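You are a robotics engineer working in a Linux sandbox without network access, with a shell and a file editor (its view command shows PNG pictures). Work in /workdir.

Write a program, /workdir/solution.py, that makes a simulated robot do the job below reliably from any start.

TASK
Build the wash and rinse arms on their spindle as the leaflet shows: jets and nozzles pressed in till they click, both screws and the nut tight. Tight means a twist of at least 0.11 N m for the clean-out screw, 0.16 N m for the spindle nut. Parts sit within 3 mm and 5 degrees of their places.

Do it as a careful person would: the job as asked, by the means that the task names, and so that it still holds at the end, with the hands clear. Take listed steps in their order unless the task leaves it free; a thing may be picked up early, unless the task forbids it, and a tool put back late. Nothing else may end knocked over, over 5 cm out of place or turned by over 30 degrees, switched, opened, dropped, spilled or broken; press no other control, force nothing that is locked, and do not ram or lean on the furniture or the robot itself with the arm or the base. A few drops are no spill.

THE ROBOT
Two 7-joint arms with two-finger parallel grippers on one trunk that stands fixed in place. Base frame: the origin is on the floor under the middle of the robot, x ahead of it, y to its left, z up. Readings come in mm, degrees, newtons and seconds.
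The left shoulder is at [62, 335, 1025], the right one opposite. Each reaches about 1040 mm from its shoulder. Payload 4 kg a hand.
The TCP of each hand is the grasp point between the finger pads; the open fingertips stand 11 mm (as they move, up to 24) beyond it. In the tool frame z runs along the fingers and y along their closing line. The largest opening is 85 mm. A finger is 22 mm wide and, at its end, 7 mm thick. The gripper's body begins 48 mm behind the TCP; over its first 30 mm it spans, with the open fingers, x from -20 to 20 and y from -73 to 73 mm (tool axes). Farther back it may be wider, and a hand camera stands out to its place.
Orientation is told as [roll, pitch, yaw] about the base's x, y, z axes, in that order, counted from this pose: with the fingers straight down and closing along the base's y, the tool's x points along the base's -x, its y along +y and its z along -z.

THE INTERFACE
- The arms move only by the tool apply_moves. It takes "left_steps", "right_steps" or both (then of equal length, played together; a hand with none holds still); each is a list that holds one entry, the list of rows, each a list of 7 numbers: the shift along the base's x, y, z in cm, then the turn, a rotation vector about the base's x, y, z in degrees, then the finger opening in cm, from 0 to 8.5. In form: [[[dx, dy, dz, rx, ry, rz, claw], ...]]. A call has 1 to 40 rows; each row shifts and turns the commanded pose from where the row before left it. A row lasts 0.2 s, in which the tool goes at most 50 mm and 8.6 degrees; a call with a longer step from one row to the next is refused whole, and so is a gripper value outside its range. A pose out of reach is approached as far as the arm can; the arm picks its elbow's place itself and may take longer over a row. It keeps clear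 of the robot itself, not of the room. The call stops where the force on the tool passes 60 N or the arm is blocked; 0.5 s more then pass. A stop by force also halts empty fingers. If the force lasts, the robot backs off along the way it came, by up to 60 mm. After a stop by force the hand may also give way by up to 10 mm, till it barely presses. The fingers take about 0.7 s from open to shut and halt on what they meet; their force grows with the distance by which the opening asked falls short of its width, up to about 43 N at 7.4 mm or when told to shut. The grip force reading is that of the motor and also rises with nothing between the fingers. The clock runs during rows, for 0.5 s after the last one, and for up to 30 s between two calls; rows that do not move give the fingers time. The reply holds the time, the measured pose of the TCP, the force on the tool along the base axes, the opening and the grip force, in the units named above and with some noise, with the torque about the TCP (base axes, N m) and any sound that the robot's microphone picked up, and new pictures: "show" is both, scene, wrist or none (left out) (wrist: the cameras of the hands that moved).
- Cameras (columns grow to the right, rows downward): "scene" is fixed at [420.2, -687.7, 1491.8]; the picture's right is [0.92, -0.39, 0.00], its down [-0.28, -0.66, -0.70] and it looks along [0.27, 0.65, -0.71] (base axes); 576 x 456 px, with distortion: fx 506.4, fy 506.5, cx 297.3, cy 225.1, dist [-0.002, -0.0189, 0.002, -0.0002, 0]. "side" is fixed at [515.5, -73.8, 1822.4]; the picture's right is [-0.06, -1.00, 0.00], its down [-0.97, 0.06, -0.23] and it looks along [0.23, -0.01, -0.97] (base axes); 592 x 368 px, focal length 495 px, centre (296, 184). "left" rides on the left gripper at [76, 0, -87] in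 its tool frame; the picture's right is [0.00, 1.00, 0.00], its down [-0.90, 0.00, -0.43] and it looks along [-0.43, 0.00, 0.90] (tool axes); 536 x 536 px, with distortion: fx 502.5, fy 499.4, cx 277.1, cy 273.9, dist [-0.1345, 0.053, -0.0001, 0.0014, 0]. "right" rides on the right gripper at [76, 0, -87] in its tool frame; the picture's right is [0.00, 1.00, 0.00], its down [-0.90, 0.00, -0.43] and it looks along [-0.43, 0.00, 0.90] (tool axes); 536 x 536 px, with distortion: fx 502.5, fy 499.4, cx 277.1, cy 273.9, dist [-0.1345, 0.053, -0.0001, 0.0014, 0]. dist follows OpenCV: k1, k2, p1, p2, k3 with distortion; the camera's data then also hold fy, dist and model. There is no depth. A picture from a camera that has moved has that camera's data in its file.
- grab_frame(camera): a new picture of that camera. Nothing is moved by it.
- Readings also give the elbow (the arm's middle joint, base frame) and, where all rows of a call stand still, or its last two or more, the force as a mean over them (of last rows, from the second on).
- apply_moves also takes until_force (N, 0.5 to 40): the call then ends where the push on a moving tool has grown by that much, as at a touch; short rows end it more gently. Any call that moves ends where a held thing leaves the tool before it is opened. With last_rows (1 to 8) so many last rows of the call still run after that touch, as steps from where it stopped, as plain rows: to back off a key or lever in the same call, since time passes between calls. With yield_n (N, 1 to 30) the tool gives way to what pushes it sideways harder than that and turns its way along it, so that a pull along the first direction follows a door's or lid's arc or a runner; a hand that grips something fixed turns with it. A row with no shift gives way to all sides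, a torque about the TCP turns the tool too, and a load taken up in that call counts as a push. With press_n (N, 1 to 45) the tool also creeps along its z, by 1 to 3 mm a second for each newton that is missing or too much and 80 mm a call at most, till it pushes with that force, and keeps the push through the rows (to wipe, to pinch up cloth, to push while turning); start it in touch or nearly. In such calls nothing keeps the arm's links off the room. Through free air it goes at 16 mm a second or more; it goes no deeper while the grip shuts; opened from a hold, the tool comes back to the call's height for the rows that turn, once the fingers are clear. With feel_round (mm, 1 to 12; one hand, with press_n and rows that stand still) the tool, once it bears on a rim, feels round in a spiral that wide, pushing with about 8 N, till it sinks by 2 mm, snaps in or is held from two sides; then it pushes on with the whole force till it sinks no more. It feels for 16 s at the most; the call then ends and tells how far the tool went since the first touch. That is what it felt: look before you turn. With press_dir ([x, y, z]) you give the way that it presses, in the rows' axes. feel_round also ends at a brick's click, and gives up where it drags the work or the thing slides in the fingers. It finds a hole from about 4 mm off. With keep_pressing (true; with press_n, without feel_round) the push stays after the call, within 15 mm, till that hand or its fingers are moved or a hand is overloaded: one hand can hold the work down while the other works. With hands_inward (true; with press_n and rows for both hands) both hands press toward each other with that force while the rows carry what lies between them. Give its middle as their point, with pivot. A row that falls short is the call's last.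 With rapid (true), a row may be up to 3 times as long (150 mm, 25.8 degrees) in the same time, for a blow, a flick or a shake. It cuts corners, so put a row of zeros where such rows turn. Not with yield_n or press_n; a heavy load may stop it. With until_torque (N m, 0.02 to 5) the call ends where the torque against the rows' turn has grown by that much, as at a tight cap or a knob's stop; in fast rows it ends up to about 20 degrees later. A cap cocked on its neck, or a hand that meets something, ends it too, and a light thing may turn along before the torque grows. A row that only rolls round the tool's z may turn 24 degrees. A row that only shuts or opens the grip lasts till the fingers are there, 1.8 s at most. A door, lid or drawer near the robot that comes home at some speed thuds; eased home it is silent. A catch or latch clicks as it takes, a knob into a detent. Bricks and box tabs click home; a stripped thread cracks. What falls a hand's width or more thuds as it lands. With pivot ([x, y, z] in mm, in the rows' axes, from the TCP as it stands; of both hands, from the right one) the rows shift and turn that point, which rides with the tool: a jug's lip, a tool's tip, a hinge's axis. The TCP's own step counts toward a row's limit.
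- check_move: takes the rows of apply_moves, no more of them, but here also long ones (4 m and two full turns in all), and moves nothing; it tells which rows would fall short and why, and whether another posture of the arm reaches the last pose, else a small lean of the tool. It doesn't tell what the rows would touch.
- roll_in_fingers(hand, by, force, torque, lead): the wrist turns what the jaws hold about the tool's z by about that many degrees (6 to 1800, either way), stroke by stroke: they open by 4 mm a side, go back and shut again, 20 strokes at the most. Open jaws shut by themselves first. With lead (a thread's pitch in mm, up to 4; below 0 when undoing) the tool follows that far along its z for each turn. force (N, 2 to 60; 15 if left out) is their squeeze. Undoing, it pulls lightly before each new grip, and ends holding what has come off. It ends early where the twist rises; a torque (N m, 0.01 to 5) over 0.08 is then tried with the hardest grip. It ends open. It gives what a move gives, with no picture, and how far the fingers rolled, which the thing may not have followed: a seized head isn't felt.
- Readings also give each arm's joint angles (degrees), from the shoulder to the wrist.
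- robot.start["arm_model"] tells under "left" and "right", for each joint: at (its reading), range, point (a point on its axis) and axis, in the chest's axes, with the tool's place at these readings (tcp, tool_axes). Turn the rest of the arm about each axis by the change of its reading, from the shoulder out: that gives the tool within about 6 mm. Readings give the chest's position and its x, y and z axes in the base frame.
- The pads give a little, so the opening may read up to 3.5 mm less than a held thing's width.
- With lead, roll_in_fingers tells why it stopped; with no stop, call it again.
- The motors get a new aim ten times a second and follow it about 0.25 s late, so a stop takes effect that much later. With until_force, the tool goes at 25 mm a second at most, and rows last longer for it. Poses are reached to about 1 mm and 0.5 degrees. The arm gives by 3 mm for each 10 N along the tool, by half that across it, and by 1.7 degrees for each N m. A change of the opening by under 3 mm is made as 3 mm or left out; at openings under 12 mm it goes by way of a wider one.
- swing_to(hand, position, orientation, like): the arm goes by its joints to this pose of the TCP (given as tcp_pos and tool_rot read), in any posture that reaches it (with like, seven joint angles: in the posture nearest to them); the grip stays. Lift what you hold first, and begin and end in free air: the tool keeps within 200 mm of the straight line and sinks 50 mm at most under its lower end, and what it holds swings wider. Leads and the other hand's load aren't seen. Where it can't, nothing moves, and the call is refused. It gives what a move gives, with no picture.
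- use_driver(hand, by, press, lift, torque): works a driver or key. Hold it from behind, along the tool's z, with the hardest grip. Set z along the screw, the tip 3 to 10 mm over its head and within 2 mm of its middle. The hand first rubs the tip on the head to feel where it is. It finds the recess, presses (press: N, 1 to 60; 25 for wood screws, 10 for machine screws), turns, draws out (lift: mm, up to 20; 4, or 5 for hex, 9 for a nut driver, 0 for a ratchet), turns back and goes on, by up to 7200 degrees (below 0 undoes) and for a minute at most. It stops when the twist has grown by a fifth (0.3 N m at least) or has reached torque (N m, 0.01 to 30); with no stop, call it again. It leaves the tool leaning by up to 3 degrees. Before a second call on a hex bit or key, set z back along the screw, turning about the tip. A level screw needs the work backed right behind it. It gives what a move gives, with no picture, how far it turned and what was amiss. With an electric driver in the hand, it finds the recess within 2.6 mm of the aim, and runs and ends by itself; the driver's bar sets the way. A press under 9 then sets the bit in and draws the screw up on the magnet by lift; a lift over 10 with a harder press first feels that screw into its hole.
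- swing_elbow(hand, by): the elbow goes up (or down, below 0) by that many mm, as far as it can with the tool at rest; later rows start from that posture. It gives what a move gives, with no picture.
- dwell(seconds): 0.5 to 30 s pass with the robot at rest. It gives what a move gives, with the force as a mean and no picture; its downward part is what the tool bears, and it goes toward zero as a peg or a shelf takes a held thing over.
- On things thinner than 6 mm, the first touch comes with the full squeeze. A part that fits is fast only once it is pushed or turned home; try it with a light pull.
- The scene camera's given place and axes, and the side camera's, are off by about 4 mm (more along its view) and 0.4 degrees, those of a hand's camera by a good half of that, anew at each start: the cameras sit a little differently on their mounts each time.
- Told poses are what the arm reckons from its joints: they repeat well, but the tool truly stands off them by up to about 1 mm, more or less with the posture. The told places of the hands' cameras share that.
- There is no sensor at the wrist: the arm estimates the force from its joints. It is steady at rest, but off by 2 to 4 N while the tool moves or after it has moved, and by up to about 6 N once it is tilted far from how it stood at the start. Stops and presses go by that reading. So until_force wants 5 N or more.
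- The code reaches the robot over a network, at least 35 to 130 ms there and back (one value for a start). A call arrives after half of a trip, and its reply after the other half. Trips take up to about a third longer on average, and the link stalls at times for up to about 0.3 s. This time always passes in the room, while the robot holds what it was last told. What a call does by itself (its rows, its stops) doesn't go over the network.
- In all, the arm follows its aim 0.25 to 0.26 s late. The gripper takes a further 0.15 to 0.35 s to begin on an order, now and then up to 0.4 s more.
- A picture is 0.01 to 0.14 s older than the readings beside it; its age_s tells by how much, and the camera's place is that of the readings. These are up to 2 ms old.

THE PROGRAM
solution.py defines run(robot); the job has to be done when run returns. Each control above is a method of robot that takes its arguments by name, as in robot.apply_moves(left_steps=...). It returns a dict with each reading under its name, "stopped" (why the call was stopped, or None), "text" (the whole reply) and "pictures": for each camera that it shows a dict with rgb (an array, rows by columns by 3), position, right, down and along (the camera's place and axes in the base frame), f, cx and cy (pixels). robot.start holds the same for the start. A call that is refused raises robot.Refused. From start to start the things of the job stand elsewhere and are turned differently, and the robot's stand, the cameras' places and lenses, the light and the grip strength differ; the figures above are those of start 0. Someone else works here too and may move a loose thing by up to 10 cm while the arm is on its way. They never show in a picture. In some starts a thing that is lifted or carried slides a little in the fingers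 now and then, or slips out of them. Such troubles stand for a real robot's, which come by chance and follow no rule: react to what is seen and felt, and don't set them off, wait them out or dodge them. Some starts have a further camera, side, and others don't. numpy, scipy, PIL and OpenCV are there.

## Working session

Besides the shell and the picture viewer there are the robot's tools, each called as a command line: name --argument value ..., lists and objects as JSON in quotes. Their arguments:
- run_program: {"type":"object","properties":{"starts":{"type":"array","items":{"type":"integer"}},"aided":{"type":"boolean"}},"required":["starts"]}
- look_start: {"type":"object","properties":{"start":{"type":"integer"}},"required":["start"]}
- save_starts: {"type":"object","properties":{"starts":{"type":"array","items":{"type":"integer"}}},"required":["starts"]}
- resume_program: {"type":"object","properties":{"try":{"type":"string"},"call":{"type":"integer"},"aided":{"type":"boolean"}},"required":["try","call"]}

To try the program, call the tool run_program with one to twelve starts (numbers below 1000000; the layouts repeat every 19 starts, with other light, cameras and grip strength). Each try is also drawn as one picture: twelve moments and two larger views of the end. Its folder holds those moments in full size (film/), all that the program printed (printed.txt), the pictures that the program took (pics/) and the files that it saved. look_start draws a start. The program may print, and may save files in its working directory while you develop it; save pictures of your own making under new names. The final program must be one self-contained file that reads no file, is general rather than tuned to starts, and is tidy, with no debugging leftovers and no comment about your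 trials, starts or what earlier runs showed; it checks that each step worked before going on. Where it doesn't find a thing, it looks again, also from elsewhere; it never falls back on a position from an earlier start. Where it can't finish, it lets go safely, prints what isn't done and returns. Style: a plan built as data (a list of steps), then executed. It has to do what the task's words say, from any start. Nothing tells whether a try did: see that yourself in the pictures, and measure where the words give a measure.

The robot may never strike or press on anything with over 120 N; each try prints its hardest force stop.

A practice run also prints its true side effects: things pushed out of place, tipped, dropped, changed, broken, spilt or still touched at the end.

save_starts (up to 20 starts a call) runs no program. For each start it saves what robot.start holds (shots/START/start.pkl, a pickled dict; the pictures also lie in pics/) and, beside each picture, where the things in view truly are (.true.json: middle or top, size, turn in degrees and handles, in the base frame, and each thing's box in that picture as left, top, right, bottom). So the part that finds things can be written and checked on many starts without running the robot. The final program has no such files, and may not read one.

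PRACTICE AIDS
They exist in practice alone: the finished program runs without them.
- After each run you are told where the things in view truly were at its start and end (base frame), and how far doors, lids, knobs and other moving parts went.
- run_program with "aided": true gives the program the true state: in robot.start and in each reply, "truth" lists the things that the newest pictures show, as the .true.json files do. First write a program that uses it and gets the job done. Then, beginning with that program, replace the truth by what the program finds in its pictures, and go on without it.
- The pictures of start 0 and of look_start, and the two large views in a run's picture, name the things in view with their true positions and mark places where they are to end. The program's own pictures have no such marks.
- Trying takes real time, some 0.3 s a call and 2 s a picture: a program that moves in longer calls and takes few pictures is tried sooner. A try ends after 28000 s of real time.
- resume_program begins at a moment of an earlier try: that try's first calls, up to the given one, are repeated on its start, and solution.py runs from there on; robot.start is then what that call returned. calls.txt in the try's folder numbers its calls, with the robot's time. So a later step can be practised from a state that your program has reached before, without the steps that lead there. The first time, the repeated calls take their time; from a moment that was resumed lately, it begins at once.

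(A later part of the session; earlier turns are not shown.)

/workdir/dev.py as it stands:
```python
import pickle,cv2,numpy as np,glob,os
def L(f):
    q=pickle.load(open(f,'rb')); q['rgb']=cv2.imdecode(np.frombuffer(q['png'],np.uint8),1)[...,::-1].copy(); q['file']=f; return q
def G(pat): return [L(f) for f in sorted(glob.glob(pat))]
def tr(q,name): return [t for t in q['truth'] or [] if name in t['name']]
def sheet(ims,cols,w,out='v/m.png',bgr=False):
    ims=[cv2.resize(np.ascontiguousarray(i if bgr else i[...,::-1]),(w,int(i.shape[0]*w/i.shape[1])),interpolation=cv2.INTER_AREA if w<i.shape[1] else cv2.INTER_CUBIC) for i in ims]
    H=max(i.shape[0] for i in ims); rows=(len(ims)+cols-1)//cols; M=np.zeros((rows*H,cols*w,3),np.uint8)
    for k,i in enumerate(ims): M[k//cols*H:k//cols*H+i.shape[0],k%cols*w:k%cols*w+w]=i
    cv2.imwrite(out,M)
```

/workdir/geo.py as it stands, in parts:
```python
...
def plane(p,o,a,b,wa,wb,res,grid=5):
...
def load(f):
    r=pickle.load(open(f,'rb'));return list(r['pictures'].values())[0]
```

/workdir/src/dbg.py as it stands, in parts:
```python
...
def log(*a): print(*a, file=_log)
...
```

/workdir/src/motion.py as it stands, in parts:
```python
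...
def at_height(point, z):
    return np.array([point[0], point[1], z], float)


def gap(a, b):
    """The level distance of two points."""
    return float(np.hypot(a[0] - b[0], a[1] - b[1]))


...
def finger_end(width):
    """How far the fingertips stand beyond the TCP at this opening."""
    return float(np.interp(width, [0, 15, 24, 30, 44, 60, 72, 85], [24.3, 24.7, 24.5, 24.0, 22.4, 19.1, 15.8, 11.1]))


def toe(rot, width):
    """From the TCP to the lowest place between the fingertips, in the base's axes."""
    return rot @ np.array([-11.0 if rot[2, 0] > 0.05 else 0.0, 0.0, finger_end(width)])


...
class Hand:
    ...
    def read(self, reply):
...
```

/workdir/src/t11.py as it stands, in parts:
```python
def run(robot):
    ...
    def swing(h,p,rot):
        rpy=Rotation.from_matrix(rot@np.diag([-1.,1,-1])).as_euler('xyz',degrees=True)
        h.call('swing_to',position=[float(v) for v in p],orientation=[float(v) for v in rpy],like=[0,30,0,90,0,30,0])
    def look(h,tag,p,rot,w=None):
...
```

```bash
cd /workdir; cut -c1-170 runs/017_start0/log.txt | grep -v "^ [0-9]* l 1 " | grep -v "w4[0-9].[0-9] t" | head -80
```

```text
 1 l 11 {'until_torque': 0.6} [716.6, -68.9, 923.8] [0.0, 34.9, 103.9] F[-1.7, 2.7, -3.7] Tz0.08 w33.9 t619.2/9  
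   bottom [717.6 -73.8 889.7]
    TRUE spindle stand [719.0, -73.0, 820.0] -85.0 0 [740.0, 900.0]
    TRUE rinse arm [719.0, -73.0, 863.0] -146.0 0 [851.0, 875.0]
 6 l 11 {'until_torque': 0.6} [716.8, -69.2, 923.2] [0.0, 34.7, 104.1] F[-1.3, 0.1, -4.2] Tz0.06 w33.9 t629.0/30  
 10 l 11 {'until_torque': 0.6} [716.6, -68.7, 922.5] [0.1, 34.9, 104.0] F[0.6, 0.4, -1.7] Tz-0.09 w33.9 t640.0/51  
 14 l 11 {'until_torque': 0.6} [716.3, -68.3, 922.0] [0.0, 34.9, 103.8] F[1.8, -0.3, -5.6] Tz-0.1 w33.9 t649.3/67  
 18 l 11 {'until_torque': 0.6} [716.7, -68.9, 921.2] [0.0, 34.8, 103.9] F[-0.8, -3.0, -5.9] Tz0.26 w33.9 t657.8/82  
   bottom [717.7 -73.8 887.1]
    TRUE spindle stand [719.0, -73.0, 820.0] -85.0 0 [740.0, 900.0]
    TRUE rinse arm [719.0, -73.0, 863.0] -146.0 0 [851.0, 875.0]
 23 l 11 {'until_torque': 0.6} [716.5, -69.0, 921.2] [-0.1, 34.7, 103.8] F[-1.6, -1.0, -2.1] Tz0.23 w33.9 t666.5/97  
 27 l 11 {'until_torque': 0.6} [716.6, -69.4, 920.2] [0.0, 34.7, 103.8] F[-3.1, -2.1, -6.5] Tz0.16 w33.9 t675.4/114  
 31 l 11 {'until_torque': 0.6} [716.4, -68.5, 920.6] [0.1, 34.5, 104.1] F[-3.9, 1.0, -4.1] Tz0.15 w33.9 t684.7/132  
 35 l 11 {'until_torque': 0.6} [716.5, -68.8, 919.6] [0.0, 34.7, 104.0] F[-4.1, -0.7, -3.5] Tz0.14 w33.9 t694.1/149  
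   bottom [717.5 -73.6 885.5]
    TRUE spindle stand [719.0, -73.0, 820.0] -85.0 0 [740.0, 900.0]
    TRUE rinse arm [719.0, -73.0, 863.0] -146.0 0 [851.0, 875.0]
 40 l 11 {'until_torque': 0.6} [716.6, -69.0, 919.4] [0.0, 35.1, 103.8] F[-0.4, -2.1, -2.7] Tz0.14 w33.9 t702.8/165  
 44 l 11 {'until_torque': 0.6} [716.6, -69.4, 918.6] [0.1, 34.7, 104.1] F[-2.7, 0.8, -2.0] Tz0.07 w33.9 t711.5/182  
 48 l 11 {'until_torque': 0.6} [716.3, -68.8, 917.6] [0.1, 34.7, 104.0] F[1.1, -0.4, -6.0] Tz-0.04 w33.9 t720.3/197  
 52 l 11 {'until_torque': 0.6} [716.8, -70.0, 918.9] [0.1, 34.9, 104.0] F[2.1, -4.9, -1.9] Tz0.14 w33.6 t730.0/216  
   bottom [717.8 -75.  884.8]
    TRUE spindle stand [719.0, -73.0, 820.0] -85.0 0 [740.0, 900.0]
    TRUE rinse arm [719.0, -73.0, 863.0] -146.0 0 [851.0, 875.0]
 57 l 11 {'until_torque': 0.6} [716.4, -68.3, 916.7] [0.0, 34.9, 103.9] F[-0.7, -3.1, -4.8] Tz0.32 w33.6 t740.0/234  
 61 l 11 {'until_torque': 0.6} [716.6, -69.2, 916.5] [0.0, 34.7, 104.0] F[0.6, -1.8, -6.9] Tz0.0 w33.6 t749.0/250  
 65 l 11 {'until_torque': 0.6} [716.6, -69.2, 916.8] [0.1, 35.0, 104.0] F[0.3, -1.6, -1.3] Tz0.04 w33.6 t758.0/267  
 69 l 11 {'until_torque': 0.6} [716.6, -69.2, 915.3] [-0.1, 34.7, 103.9] F[-1.3, -1.5, -3.9] Tz0.18 w33.6 t767.0/282  
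   bottom [717.6 -74.  881.2]
    TRUE spindle stand [719.0, -73.0, 820.0] -85.0 0 [740.0, 900.0]
    TRUE rinse arm [719.0, -73.0, 863.0] -146.0 0 [851.0, 875.0]
 74 l 11 {'until_torque': 0.6} [716.4, -68.6, 915.6] [0.0, 34.9, 104.1] F[1.2, -4.1, -3.7] Tz-0.03 w33.6 t776.2/299  
 78 l 11 {'until_torque': 0.6} [716.6, -68.8, 914.0] [-0.1, 34.7, 103.9] F[-3.1, 0.9, -5.5] Tz0.07 w33.6 t784.7/315  
 82 l 11 {'until_torque': 0.6} [716.2, -68.6, 914.3] [0.0, 35.0, 104.3] F[-5.4, 1.2, -1.5] Tz0.39 w33.6 t793.6/334  
 86 l 11 {'until_torque': 0.6} [713.1, -73.6, 915.0] [0.4, 35.2, 164.1] F[-0.1, -1.2, -0.8] Tz-0.01 w33.6 t801.3/347  STOP e grew by the amount asked; the commanded pose 
   bottom [718.  -75.4 880.9]
    TRUE spindle stand [719.0, -73.0, 820.0] -85.0 0 [740.0, 900.0]
    TRUE rinse arm [719.0, -73.0, 863.0] -146.0 0 [851.0, 875.0]
  Tz [0.02, -0.47, 0.02]
 92 l 11 {'until_torque': 0.8999999999999999} [716.2, -68.4, 913.4] [-0.3, 34.9, 104.3] F[-1.9, 0.4, -7.0] Tz0.38 w33.6 t812.4/369  
 96 l 11 {'until_torque': 0.8999999999999999} [716.6, -69.2, 914.1] [0.0, 34.7, 104.4] F[-2.0, 0.3, -3.5] Tz0.24 w33.6 t824.4/391  
 100 l 11 {'until_torque': 0.8999999999999999} [716.4, -69.3, 913.1] [0.0, 35.0, 104.6] F[-2.2, 0.2, -2.7] Tz0.28 w33.6 t836.8/413  
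   bottom [717.5 -75.3 929.7]
    TRUE spindle stand [719.0, -73.0, 820.0] -85.0 0 [740.0, 900.0]
    TRUE rinse arm [719.0, -73.0, 863.0] -146.0 0 [851.0, 875.0]
    TRUE thrust washer [719.0, -73.0, 790.0] -122.0 0 [786.0, 795.0]
    TRUE wash arm [720.0, -74.0, 811.0] -172.0 0 [795.0, 828.0]
    TRUE arm spacer [719.0, -73.0, 840.0] -123.0 0 [829.0, 851.0]
    TRUE rinse arm [719.0, -73.0, 863.0] -146.0 0 [851.0, 875.0]
    TRUE top washer [719.0, -73.0, 879.0] -120.0 0 [875.0, 883.0]
```

```bash
cd /workdir; cat > x.py <<'E'
from dev import *
import geo
qs=G('runs/017_start0/p*_r_*.pkl')
ims=[]
for q in qs:
    n=np.array(q['along'])*[1,1,0]; n/=np.linalg.norm(n); a=np.array([n[1],-n[0],0])
    ims.append(geo.plane(q,[719,-73,890],a,[0,0,-1],35,35,0.15)); print(q['file'])
sheet(ims,4,467,bgr=True)
E
python x.py
```

```text
runs/017_start0/p002_r_c0.pkl
runs/017_start0/p019_r_c4.pkl
runs/017_start0/p036_r_c8.pkl
runs/017_start0/p053_r_c12.pkl
runs/017_start0/p070_r_c16.pkl
runs/017_start0/p087_r_c20.pkl
runs/017_start0/p106_r_end.pkl
```

View /workdir/v/m.png

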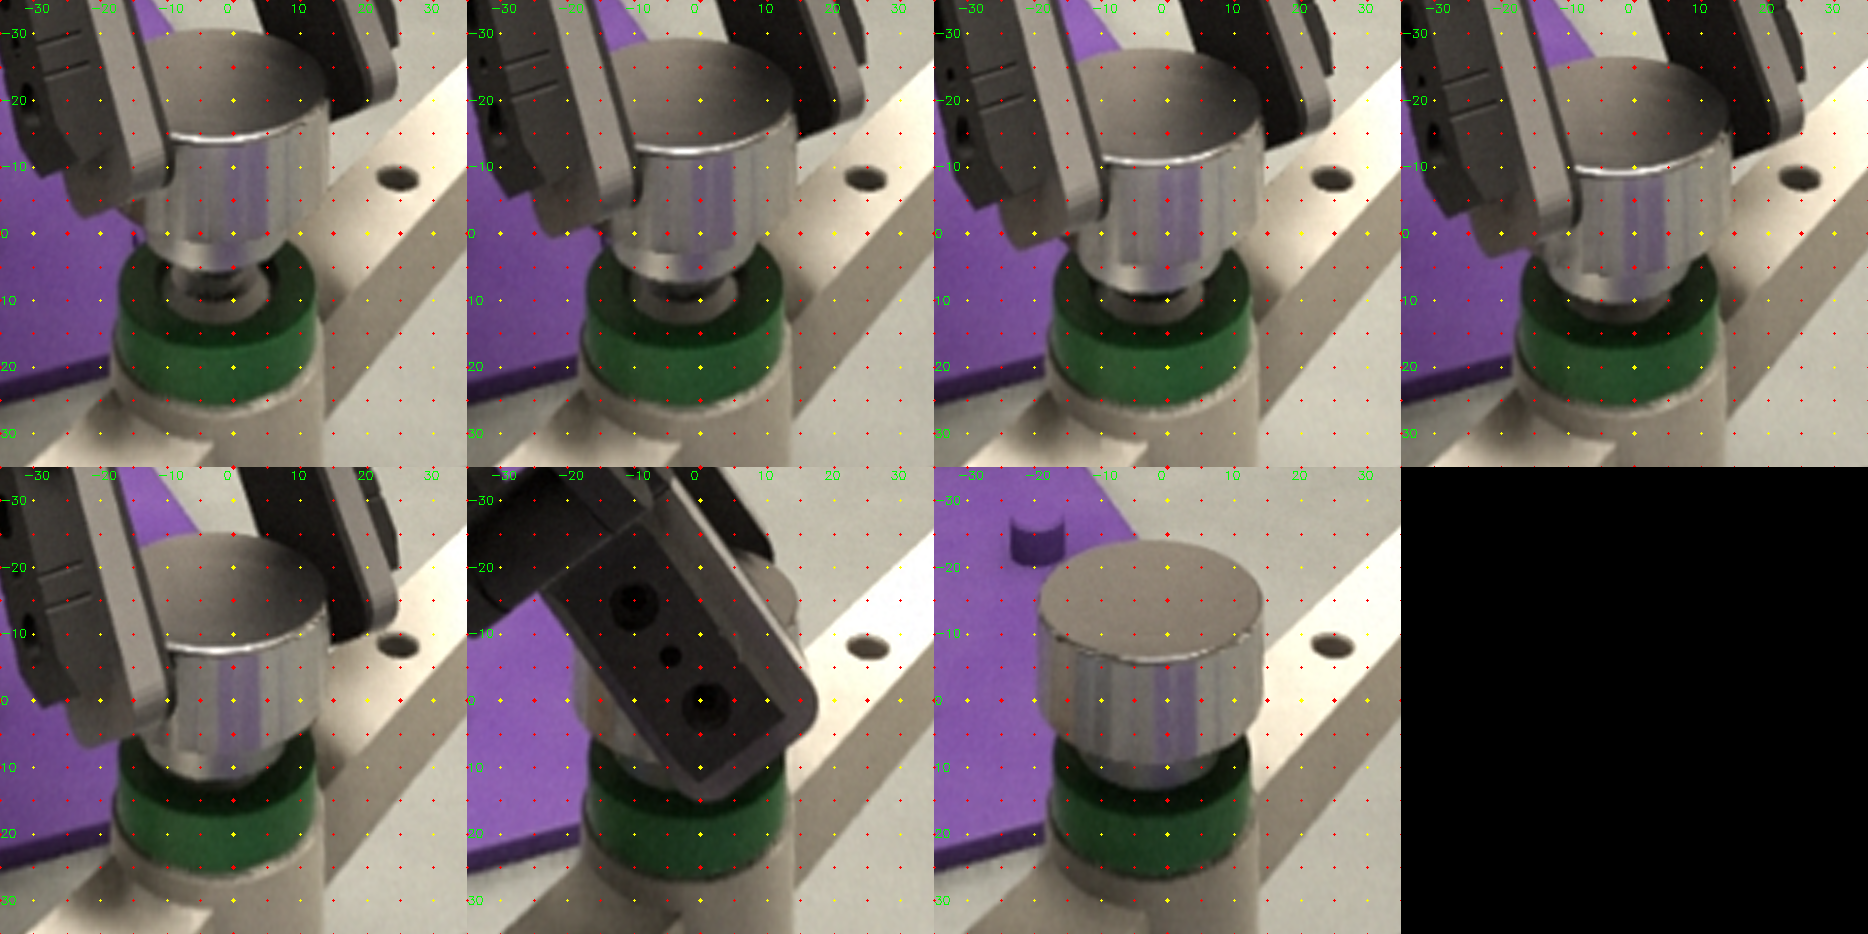

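```bash
cd /workdir; cat > x.py <<'E'
from dev import *
ims=[]
for s in (1,2,3,4,7,9):
    q=G(f'runs/01[34]_start{s}/p003_r_survey.pkl')[0]; print(q['state']['right_grip_width'],q['f'],q['fy'],q['cx'],q['cy'],q['dist'])
    ims.append(np.hstack([q['rgb'][330:536,0:140],q['rgb'][330:536,400:536]]))
sheet(ims,3,640)
E
python x.py
```

```text
85.2 502.5 499.4 277.1 273.9 [-1.345e-01  5.300e-02 -1.000e-04  1.400e-03  0.000e+00]
85.2 502.5 499.4 277.1 273.9 [-1.345e-01  5.300e-02 -1.000e-04  1.400e-03  0.000e+00]
85.1 502.5 499.4 277.1 273.9 [-1.345e-01  5.300e-02 -1.000e-04  1.400e-03  0.000e+00]
85.3 502.5 499.4 277.1 273.9 [-1.345e-01  5.300e-02 -1.000e-04  1.400e-03  0.000e+00]
85.1 502.5 499.4 277.1 273.9 [-1.345e-01  5.300e-02 -1.000e-04  1.400e-03  0.000e+00]
85.2 502.5 499.4 277.1 273.9 [-1.345e-01  5.300e-02 -1.000e-04  1.400e-03  0.000e+00]
```

View /workdir/v/m.png

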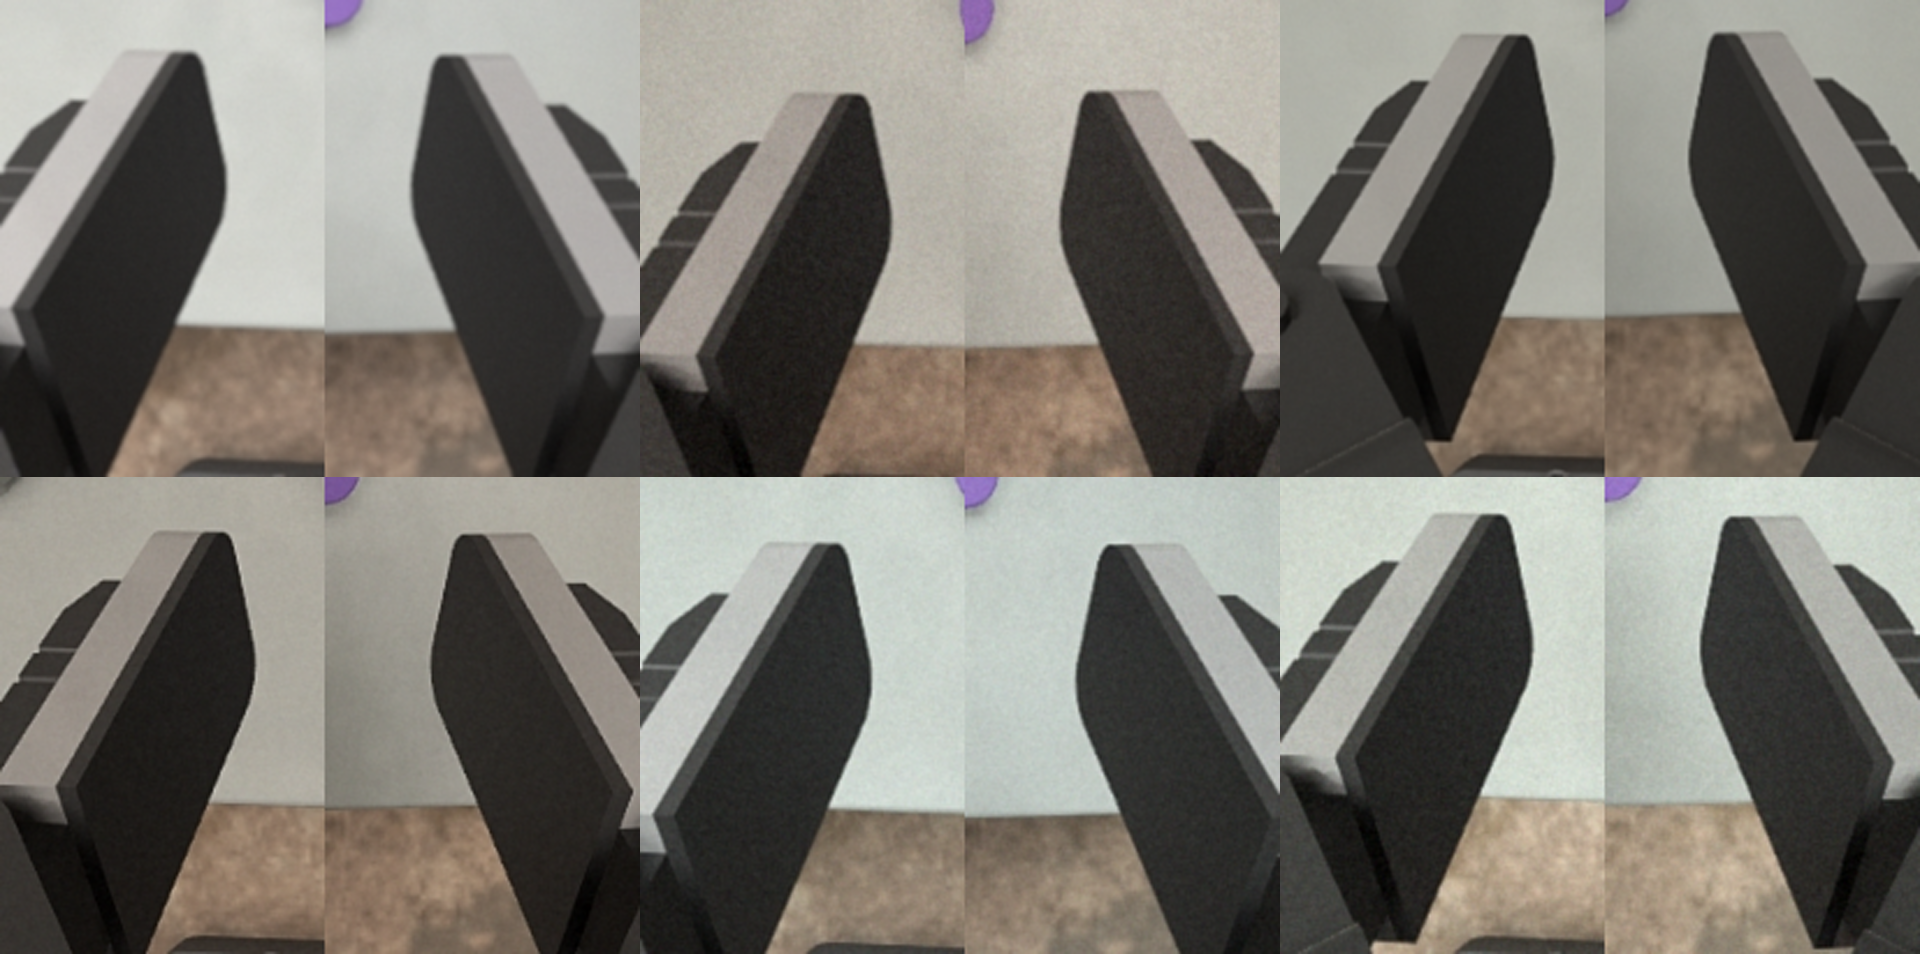

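```bash
cd /workdir; cat > src/vision.py <<'E'
# ---------------------------------------------------------------- seeing

def circle(diameter, z=0.0, x=0.0, count=32):
    """Edge marks of a level circle: rows of a point and the direction across the edge."""
    angles = np.linspace(0, 2 * np.pi, count, endpoint=False)
    across = np.column_stack([np.cos(angles), np.sin(angles), 0 * angles])
    return np.hstack([across * diameter / 2 + [x, 0, z], across])


def line(start, end, across, count):
    """Edge marks of a straight edge."""
    return np.hstack([np.linspace(start, end, count), np.tile(across, (count, 1))])


def turned(marks, rot):
    return np.hstack([marks[:, :3] @ rot.T, marks[:, 3:] @ rot.T])


def spin(angle):
    return Rotation.from_euler('z', angle, degrees=True).as_matrix()


class View:
    """A picture of a hand's camera, with the hand's pose at that moment."""

    def __init__(self, picture, hand):
        self.rgb = picture['rgb'].astype(np.float32)
        self.tcp, self.rot, self.width = hand.pos, hand.rot, hand.width
        self.eye = np.array(picture['position'], float) + hand.rot @ hand.camera_shift
        self.axes = np.array([picture['right'], picture['down'], picture['along']], float)
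        self.lens = np.array([[picture['f'], 0, picture['cx']], [0, picture.get('fy', picture['f']), picture['cy']], [0, 0, 1]])
        self.dist = np.array(picture.get('dist', [0] * 5), float)
        self.tones = np.log(self.rgb + 25)

    def project(self, points):
        local = (points - self.eye).astype(np.float32) @ self.axes.T.astype(np.float32)
        depth = np.maximum(local[..., 2], 1)
        x, y = np.clip(local[..., 0] / depth, -1, 1), np.clip(local[..., 1] / depth, -1, 1)
        k1, k2, p1, p2, k3 = (float(k) for k in self.dist)
        square = x * x + y * y
        gain = 1 + square * (k1 + square * (k2 + square * k3))
        column = x * gain + 2 * p1 * x * y + p2 * (square + 2 * x * x)
        row = y * gain + 2 * p2 * x * y + p1 * (square + 2 * y * y)
        (fx, _, cx), (_, fy, cy) = self.lens[:2].tolist()
        return column * fx + cx, row * fy + cy

    def on_level(self, pixels, z):
        """Where the rays through these pixels meet the height z."""
        flat = cv2.undistortPoints(np.array(pixels, float).reshape(-1, 1, 2), self.lens, self.dist)[:, 0]
        rays = np.column_stack([flat, np.ones(len(flat))]) @ self.axes
        return self.eye + rays * ((z - self.eye[2]) / rays[:, 2:])

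    def sample(self, image, points):
        return cv2.remap(image, *self.project(points), cv2.INTER_LINEAR, borderMode=cv2.BORDER_REPLICATE)

    def in_sight(self, points):
        """Which points lie in the picture and not behind the fingers."""
        column, row = self.project(points)
        seen = (column > 3) & (row > 3) & (column < self.rgb.shape[1] - 4) & (row < self.rgb.shape[0] - 4)
        eye, local = (self.eye - self.tcp) @ self.rot, (points - self.tcp) @ self.rot
        for x in (12.0, 6.0, 0.0, -6.0, -12.0):
            part = (x - eye[0]) / np.minimum(local[..., 0] - eye[0], -1e-3)
            crossing = eye + part[..., None] * (local - eye)
            behind = finger_end(self.width) + 1 - crossing[..., 2]
            aside = np.abs(crossing[..., 1]) - self.width / 2
            seen &= ~((part < 1.02) & (behind > 0) & (aside > -1.0) & (aside < 9 + behind))
        return seen

    def edge_scores(self, marks, places, angle, width):
        """How well the marks, turned by angle and set at each of the places, lie on edges: 0 to 1."""
        marks = turned(marks, spin(angle))
        pixel = np.linalg.norm(places.mean(axis=0) - self.eye) / self.lens[0, 0]
        width = max(width, 0.8 * pixel)
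        tones = cv2.GaussianBlur(self.tones, (0, 0), max(0.6, 0.5 * width / pixel))
        scores = []
        for batch in np.array_split(places, len(places) // 4000 + 1):
            points = batch[:, None] + marks[:, :3]
            step = self.sample(tones, points + width * marks[:, 3:]) - self.sample(tones, points - width * marks[:, 3:])
            contrast = np.sqrt((step ** 2).sum(axis=2))
            scores.append((contrast / (contrast + 0.4)).mean(axis=1))
        return np.concatenate(scores)

    def fit(self, marks, place, angle=0.0, reach=4.0, swing=0.0, rise=0.0, step=0.7, hide=True):
        """Shift and turn the marks till they lie on the picture's edges. Gives the place, the angle and a score."""
        place = np.array(place, float)
        if hide:
            marks = marks[self.in_sight(place + marks[:, :3] @ spin(angle).T)]
        if len(marks) < 12:
            return place, angle, 0.0
        degrees = np.degrees(1 / np.linalg.norm(marks[:, :2], axis=1).max())
        spans = np.array([reach, reach, rise, swing / degrees])
        while True:
            x, y, z, turns = (step * np.arange(-count, count + 1) for count in np.ceil(spans / step))
            places = place + np.stack(np.meshgrid(x, y, z), axis=-1).reshape(-1, 3)
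            angles = angle + turns * degrees
            scores = np.array([self.edge_scores(marks, places, a, step) for a in angles])
            best = np.unravel_index(scores.argmax(), scores.shape)
            place, angle = places[best[1]], angles[best[0]]
            if step < 0.1:
                return place, float(angle), float(scores.max())
            spans, step = np.minimum(spans, 1.2 * step), step * 0.4


def pad_marks(width):
    """The outlines of both finger pads, in the tool's axes."""
    end, marks = finger_end(width), []
    for y in (-width / 2, width / 2):
        marks += [line([-7, y, end], [7, y, end], [0, 1, 0], 14),
                  line([-11, y, end - 4], [-11, y, end - 16], [0, 1, 0], 10),
                  line([11, y * 1.035, end - 4], [11, y * 1.035, end - 30], [0, 1, 0], 14),
                  line([9.6, y * 1.008, end - 0.4], [9.6, y * 1.03, end - 0.4], [0.7, 0, 0.7], 6)]
    return np.vstack(marks)

E
cat > vt.py <<'E'
from dev import *
import types
src=''.join(open(f'src/{n}.py').read() for n in ('motion','vision'))
exec(src)
SH={}
def hand_of(q):
    s=q['cam']; st=q['state']; h=types.SimpleNamespace()
    h.pos=np.array(st[s+'_tcp_pos'],float); h.rot=Rotation.from_euler('xyz',st[s+'_tool_rot'],degrees=True).as_matrix()@np.diag([-1.,1,-1]); h.width=st[s+'_grip_width']
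    h.camera_shift=SH.get((os.path.dirname(q['file']),s),np.zeros(3)); return h
def V(q): return View(q,hand_of(q))
def draw(v,pts,c=None,half=None,zoom=6,col=(0,255,0)):
    u,r=v.project(pts)
    if c is None: cu,cr=(u.min()+u.max())/2,(r.min()+r.max())/2
    else: cu,cr=[float(a) for a in v.project(np.array(c,float))]
    if half is None: half=max(u.max()-u.min(),r.max()-r.min())/2+8
    z=400/(2*half); M=np.array([[z,0,200-z*cu],[0,z,200-z*cr]])
    im=cv2.warpAffine(v.rgb,M,(400,400),flags=cv2.INTER_CUBIC).clip(0,255).astype(np.uint8)
    for a,b in zip(u,r): cv2.circle(im,(int(round(200+z*(a-cu))),int(round(200+z*(b-cr)))),1,col,-1)
    return im
RUNS=sorted(glob.glob('runs/01[34]_start*'),key=lambda s:int(s.split('start')[1]))
def Q(run,tag): return G(f'{run}/p*_{tag}.pkl')[0]
E
cat > x.py <<'E'
from vt import *
import time
ims=[]
for run in RUNS:
    out=[]
    for tag in ('r_survey','r_survey2','l_survey','l_survey2'):
        q=Q(run,tag); v=V(q); m=turned(pad_marks(85.2),v.rot); t=time.time()
        p,a,s=v.fit(m,v.tcp,reach=6,rise=6,step=1.0,hide=False)
        out.append(f"{((v.tcp-p)@v.rot).round(1)} {s:.2f}")
        if tag=='r_survey' and len(ims)<8:
            ims+= [draw(v,p+m[:44,:3]),draw(v,p+m[44:,:3])]
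    print(run[5:],((v.eye-v.tcp)@v.rot).round(1),*out,round(time.time()-t,2))
sheet(ims,4,400)
E
python x.py
```

```text
013_start1 [ 74.4  -0.6 -86.7] [-1.2  3.1  2. ] 0.63 [-0.8  2.8  2.2] 0.63 [-2.  -0.2  1.8] 0.58 [-1.6 -0.1  1.4] 0.59 0.03
013_start2 [ 74.4  -0.2 -86.9] [4.7 1.1 1.8] 0.64 [4.6 1.1 1.7] 0.62 [-0.8 -1.1  0.1] 0.65 [-0.7 -0.8 -0. ] 0.62 0.03
013_start3 [ 75.8  -0.1 -85.9] [ 3.2 -0.1 -5.7] 0.68 [ 3.2 -0.1 -5.6] 0.66 [-1.5  0.2  1.3] 0.63 [-1.5  0.1  1.1] 0.60 0.03
013_start4 [ 74.7  -0.4 -86.5] [0.1 0.5 0.8] 0.68 [0.1 0.1 0.8] 0.66 [-0.6  1.3  2.9] 0.65 [-0.6  1.2  2.6] 0.61 0.03
013_start5 [ 75.    0.2 -87.3] [ 1.2  3.3 -4.3] 0.61 [ 1.3  3.2 -4.3] 0.59 [ 0.2 -1.5  0.3] 0.66 [-0.1 -1.5  0.9] 0.64 0.03
013_start6 [ 75.   -1.  -86.3] [ 0.2 -1.2  1.7] 0.68 [-0.2 -1.3  1.6] 0.67 [-0.8  0.8  1.2] 0.66 [-1.   1.3  1.5] 0.61 0.03
014_start7 [ 75.9   0.7 -85.8] [-0.7  1.2  6.1] 0.67 [-0.4  1.   6. ] 0.67 [ 0.6 -1.6 -2.4] 0.65 [ 0.6 -1.6 -2.1] 0.62 0.03
014_start8 [ 75.   -1.  -86.5] [-2.9 -3.3  3.9] 0.66 [-2.8 -3.3  3.8] 0.66 [0.7 0.9 2.3] 0.65 [0.8 1.1 2.1] 0.64 0.03
014_start9 [ 75.4  -0.5 -86.5] [-0.4  0.2 -1.1] 0.67 [-0.2 -0.1 -0.6] 0.66 [1.9 0.8 1. ] 0.61 [2.  0.5 1.3] 0.55 0.03
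014_start10 [ 75.8   0.2 -86.1] [2.8 1.4 0.2] 0.69 [2.4 1.8 0.2] 0.68 [ 0.5 -1.9 -1.6] 0.65 [ 0.6 -1.8 -1.8] 0.61 0.03
014_start11 [ 74.5   0.1 -86.7] [ 0.1  1.2 -1.9] 0.68 [ 0.1  1.  -1.7] 0.66 [ 1.2 -0.8  0.2] 0.65 [ 1.5 -1.   0.1] 0.59 0.03
014_start12 [ 75.5  -0.5 -86.3] [0.1 1.1 3.5] 0.64 [0.4 1.2 2.9] 0.64 [ 4.   0.6 -1. ] 0.65 [ 4.   0.5 -0.6] 0.64 0.03
014_start13 [ 75.4  -0.2 -86.5] [-1.2  1.1 -2.5] 0.66 [-1.   1.3 -2.5] 0.64 [ 2.4  0.5 -1.4] 0.62 [ 2.6  0.2 -1.5] 0.60 0.03
014_start14 [ 74.8  -0.5 -86.6] [ 0.5  0.5 -2. ] 0.67 [ 0.4  0.6 -1.8] 0.67 [ 2.8 -1.1 -0.8] 0.65 [ 2.8 -1.4 -1. ] 0.63 0.03
014_start15 [ 75.2   0.5 -86.8] [-2.1  0.9  4.9] 0.64 [-2.4  0.7  4.8] 0.63 [-2.5 -1.3  4.5] 0.62 [-2.5 -1.6  4.7] 0.59 0.03
014_start16 [ 74.5  -0.3 -86.7] [-3.1  0.5  0.2] 0.62 [-2.6  0.5  0.2] 0.62 [3.2 0.8 1.1] 0.59 [2.7 0.8 1.1] 0.60 0.03
014_start17 [ 74.5  -0.4 -87. ] [-0.6  1.7  2.2] 0.67 [-0.9  1.5  2.1] 0.67 [ 0.9  1.2 -2.4] 0.63 [ 1.2  1.3 -2. ] 0.59 0.03
014_start18 [ 75.5   0.5 -86.4] [ 0.6 -0.3  0.1] 0.67 [ 0.7 -0.1  0.3] 0.66 [-1.4  2.2 -1.7] 0.67 [-1.7  2.2 -1.5] 0.63 0.03
```

View /workdir/v/m.png

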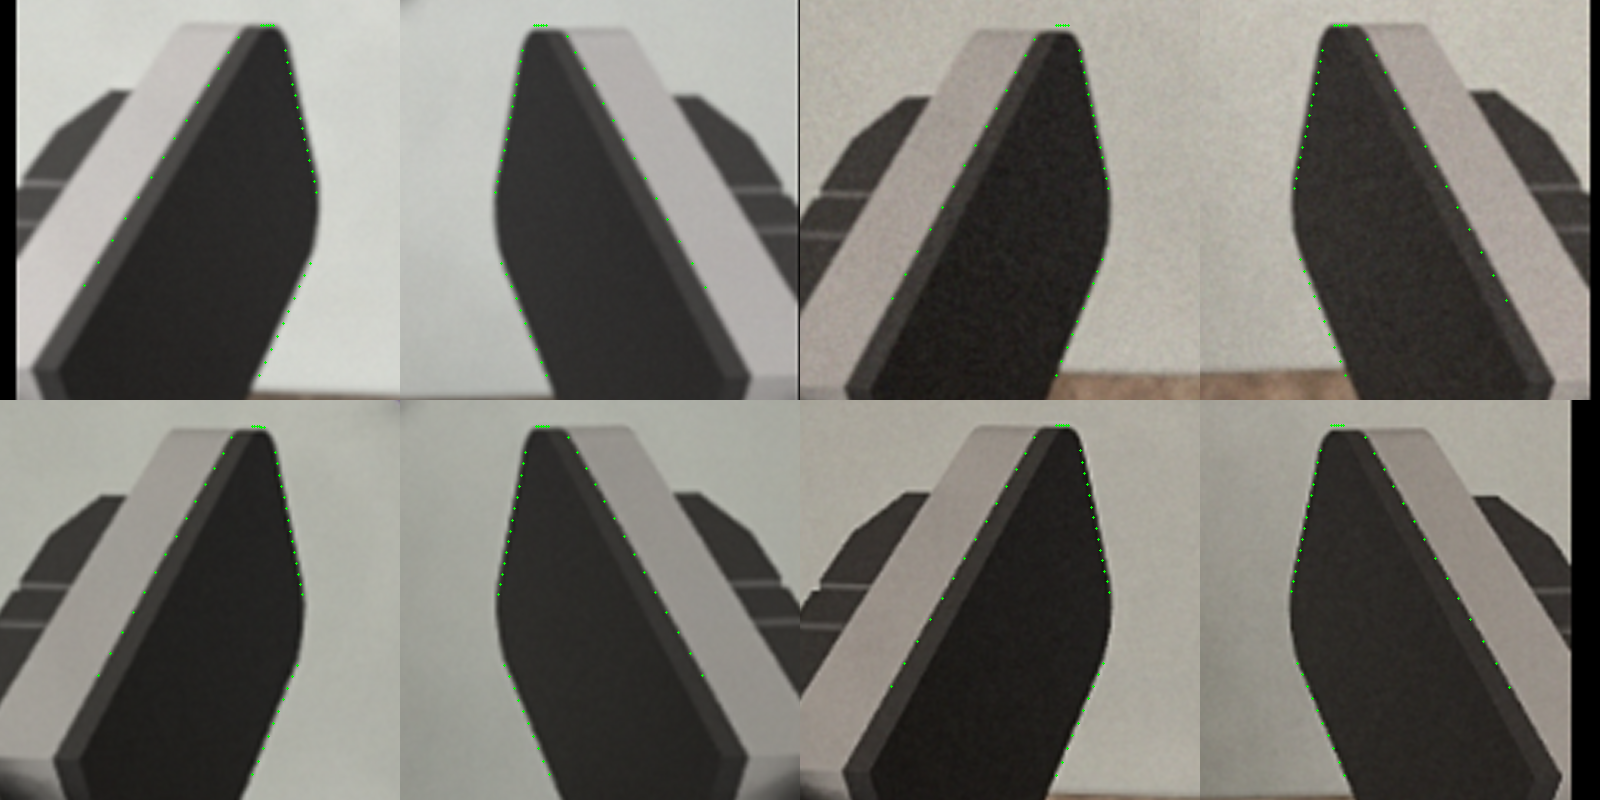

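```bash
cd /workdir; cat > x.py <<'E'
from vt import *
qs=[Q(r,t) for r in RUNS for t in ('r_survey','l_survey')]; vs=[V(q) for q in qs]
def pm(width,a,b,c,d):
    end, marks = 11.1, []
    for s in (-1,1):
        y=s*width/2
        marks += [line([-7, y, end], [7, y, end], [0, 1, 0], 14),
                  line([-11+d, y, end - 4], [-11+d, y, end - 16], [0, 1, 0], 10),
                  line([11, y+s*a, end - 4], [11, y+s*c, end - 30], [0, 1, 0], 14),
                  line([9.6, y+s*.3, end - b], [9.6, y+s*1.2, end - b], [0.7, 0, 0.7], 6)]
    return np.vstack(marks)
for par in [(1.5,.4,1.5,0),(1.5,.8,1.5,0),(1.5,1.2,1.5,0),(1.3,.8,1.3,0),(1.7,.8,1.7,0),(1.3,.8,1.6,0),(1.6,.8,1.3,0),(1.5,.8,1.5,.4),(1.5,.8,1.5,-.4),(1.1,1.2,1.1,0),(1.3,1.2,1.3,0),(1.3,1.6,1.3,0)]:
    o=[]
    for v in vs:
        p,a,s=v.fit(turned(pm(85.2,*par),v.rot),v.tcp,reach=8,rise=8,step=1.0,hide=False); o.append([*((v.tcp-p)@v.rot),s])
    print(par,np.mean(o,0).round(3))
E
python x.py
cat > x.py <<'E'
from vt import *
ims=[]
for run in (RUNS[1],RUNS[6],RUNS[11]):
  for tag,name,z,half in (('r_nozzle','nozzle',768,14),('r_jet','jet',769,14),('r_screw','screw',781,20),('l_thrustwasher','thrust',757,25),('l_bearingbush','bush',782,18),('l_armspacer','spacer',770,20),('l_topwasher','top washer',756,20),('l_tip','stand',900,20)):
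    q=Q(run,tag); v=V(q); toe_=v.tcp+toe(v.rot,v.width)
    c=min((np.array(t['centre']) for t in tr(q,name)),key=lambda c:gap(c,toe_),default=toe_)
    g=np.linspace(-half,half,240); P=np.stack(np.broadcast_arrays(c[0]-g[:,None],c[1]-g[None,:],z),-1)
    ims.append(v.sample(v.rgb,P).astype(np.uint8))
sheet(ims,8,240)
E
python x.py
```

```text
(1.5, 0.4, 1.5, 0) [0.284 0.357 0.431 0.649]
(1.5, 0.8, 1.5, 0) [0.234 0.359 0.317 0.671]
(1.5, 1.2, 1.5, 0) [0.17  0.364 0.177 0.682]
(1.3, 0.8, 1.3, 0) [0.054 0.361 0.412 0.657]
(1.7, 0.8, 1.7, 0) [0.405 0.361 0.21  0.667]
(1.3, 0.8, 1.6, 0) [0.199 0.361 0.334 0.665]
(1.6, 0.8, 1.3, 0) [0.177 0.358 0.339 0.663]
(1.5, 0.8, 1.5, 0.4) [0.3   0.362 0.265 0.679]
(1.5, 0.8, 1.5, -0.4) [0.152 0.356 0.364 0.642]
(1.1, 1.2, 1.1, 0) [-0.186  0.361  0.404  0.652]
(1.3, 1.2, 1.3, 0) [-0.002  0.36   0.294  0.676]
(1.3, 1.6, 1.3, 0) [-0.06   0.363  0.149  0.684]
```

View /workdir/v/m.png

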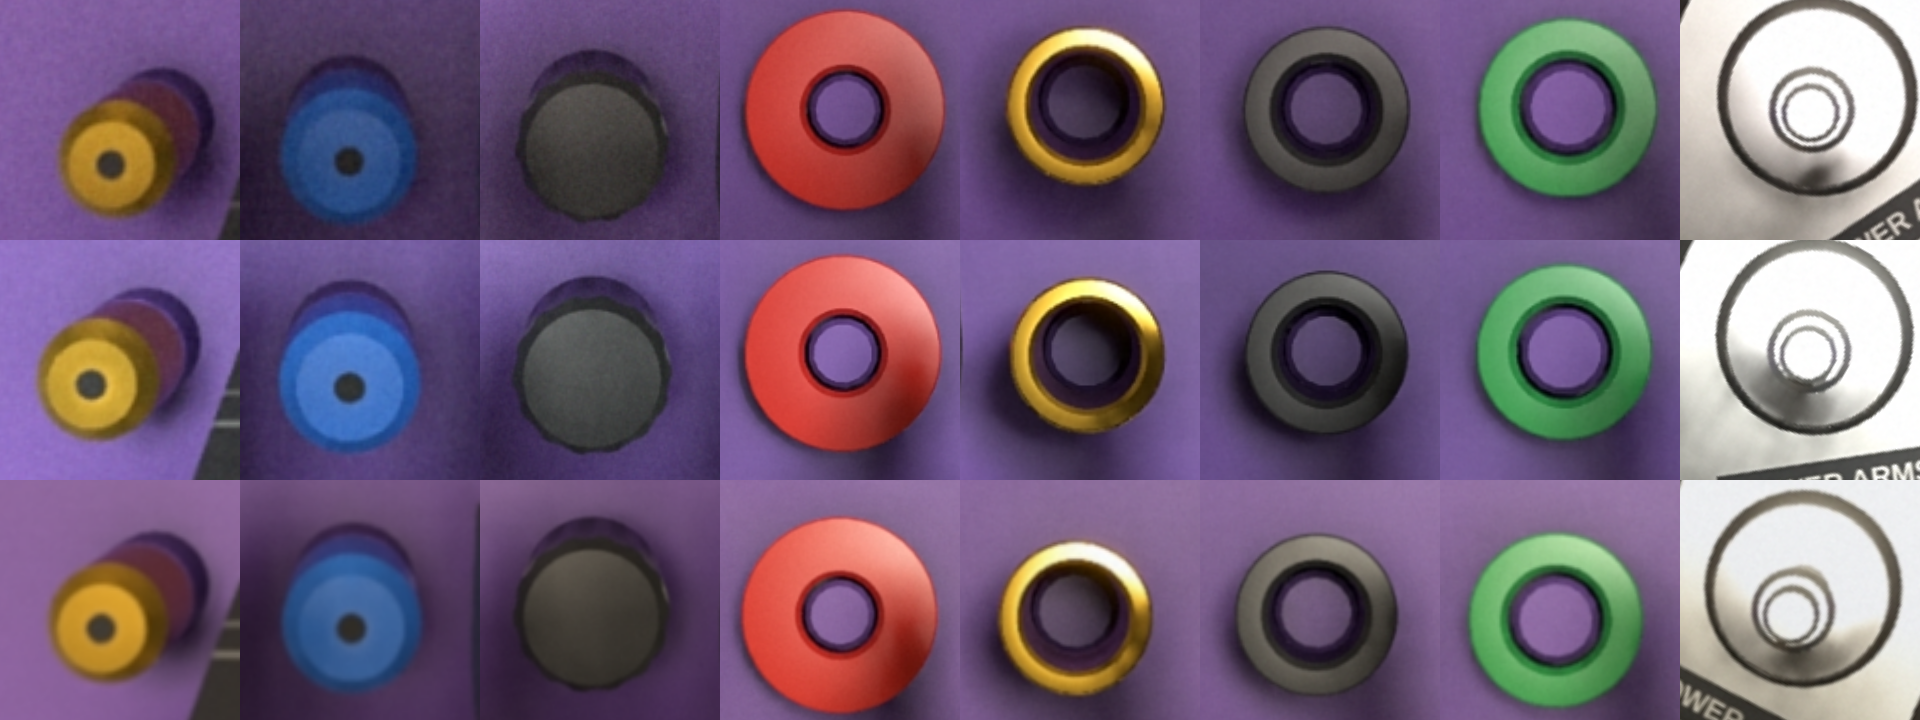

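```bash
cd /workdir; python - <<'E'
s=open('src/vision.py').read()
a=s.index('def pad_marks')
s=s[:a]+'''def pad_marks(width):
    """The outlines of both finger pads, in the tool's axes."""
    end, marks = finger_end(width), []
    for side in (-1, 1):
        face, back = side * width / 2, side * (width / 2 + 1.4)
        marks += [line([-7, face, end], [7, face, end], [0, 1, 0], 14),
                  line([-10.7, face, end - 4], [-10.7, face, end - 16], [0, 1, 0], 10),
                  line([11, back, end - 4], [11, back, end - 30], [0, 1, 0], 14),
                  line([9.6, face, end - 1.4], [9.6, back, end - 1.4], [0.7, 0, 0.7], 6)]
    return np.vstack(marks)

'''
open('src/vision.py','w').write(s)
E
cat >> vt.py <<'E'
def calib(q):
    v=View(q,types.SimpleNamespace(**{**hand_of(q).__dict__,'camera_shift':np.zeros(3)}))
    p,a,s=v.fit(turned(pad_marks(85.2),v.rot),v.tcp,reach=8,rise=9,step=1.0,hide=False); return (v.tcp-p)@v.rot
if os.path.exists('v/sh.pkl'): SH.update(pickle.load(open('v/sh.pkl','rb')))
else:
    for run in RUNS:
        for s in ('left','right'): SH[run,s]=np.mean([calib(Q(run,s[0]+t)) for t in ('_survey','_survey2')],0)
    pickle.dump(SH,open('v/sh.pkl','wb'))
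E
cat > x.py <<'E'
from vt import *
from scipy.signal import find_peaks
M={'r_nozzle':('nozzle',768,[circle(3.2,count=16),circle(10),circle(14,-3)]),
'r_jet':('jet',769,[circle(3.2,count=16),circle(12),circle(16,-2)]),
'r_screw':('screw',781,[circle(24),circle(26,-1)]),
'l_thrustwasher':('thrust',757,[circle(42),circle(20),circle(17,-1.5)]),
'l_bearingbush':('bush',782,[circle(24,-1),circle(17,-1)]),
'l_armspacer':('spacer',770,[circle(28),circle(20),circle(17,-1.5)]),
'l_topwasher':('top washer',756,[circle(30),circle(20),circle(17,-1.5)]),
'l_nut':('nut',772,[circle(34)]),
'l_rinsearm':('rinse arm',772,[circle(32),circle(20),circle(17,-1.5)]),
'l_washarm':('wash arm',781,[circle(44),circle(28),circle(25,-1.5)]),
'l_tip':('stand',900,[circle(8),circle(10,-1),circle(14,-16),circle(16,-17)])}
for tag,(name,z,mk) in M.items():
    E=[];prof=[];rs=np.arange(0.5,26,0.1)
    for run in RUNS:
        try: q=Q(run,tag)
        except: continue
        v=V(q); toe_=v.tcp+toe(v.rot,v.width)
        c=min((np.array(t['centre']) for t in tr(q,name)),key=lambda c:gap(c,toe_),default=toe_)
        if gap(c,toe_)>30: continue
        p,a,s=v.fit(np.vstack(mk),at_height(c,z),reach=6)
        E.append([*(p-c)[:2],s])
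        pr=[]
        for r in rs:
            m=circle(2*r); m=m[v.in_sight(p+m[:,:3])]
            pr.append(v.edge_scores(m,p[None],0,0.1)[0] if len(m)>5 else 0)
        prof.append(pr)
    E=np.array(E); pr=np.mean(prof,0); pk=find_peaks(pr,prominence=0.02)[0]
    print(tag,len(E),'mean',E.mean(0).round(2),'sd',E.std(0).round(2),'max',np.abs(E[:,:2]-E[:,:2].mean(0)).max().round(1),'min s',E[:,2].min().round(2),[(round(2*rs[i],1).item(),round(pr[i].item(),2)) for i in pk])
E
python x.py
```

```text
numpy/_core/fromnumeric.py:3860: RuntimeWarning: Mean of empty slice.
  return _methods._mean(a, axis=axis, dtype=dtype,
numpy/_core/_methods.py:144: RuntimeWarning: invalid value encountered in scalar divide
  ret = ret.dtype.type(ret / rcount)
Traceback (most recent call last):
  File "/workdir/x.py", line 29, in <module>
    E=np.array(E); pr=np.mean(prof,0); pk=find_peaks(pr,prominence=0.02)[0]
                                          ~~~~~~~~~~^^^^^^^^^^^^^^^^^^^^
ValueError: `x` must be a 1-D array
```

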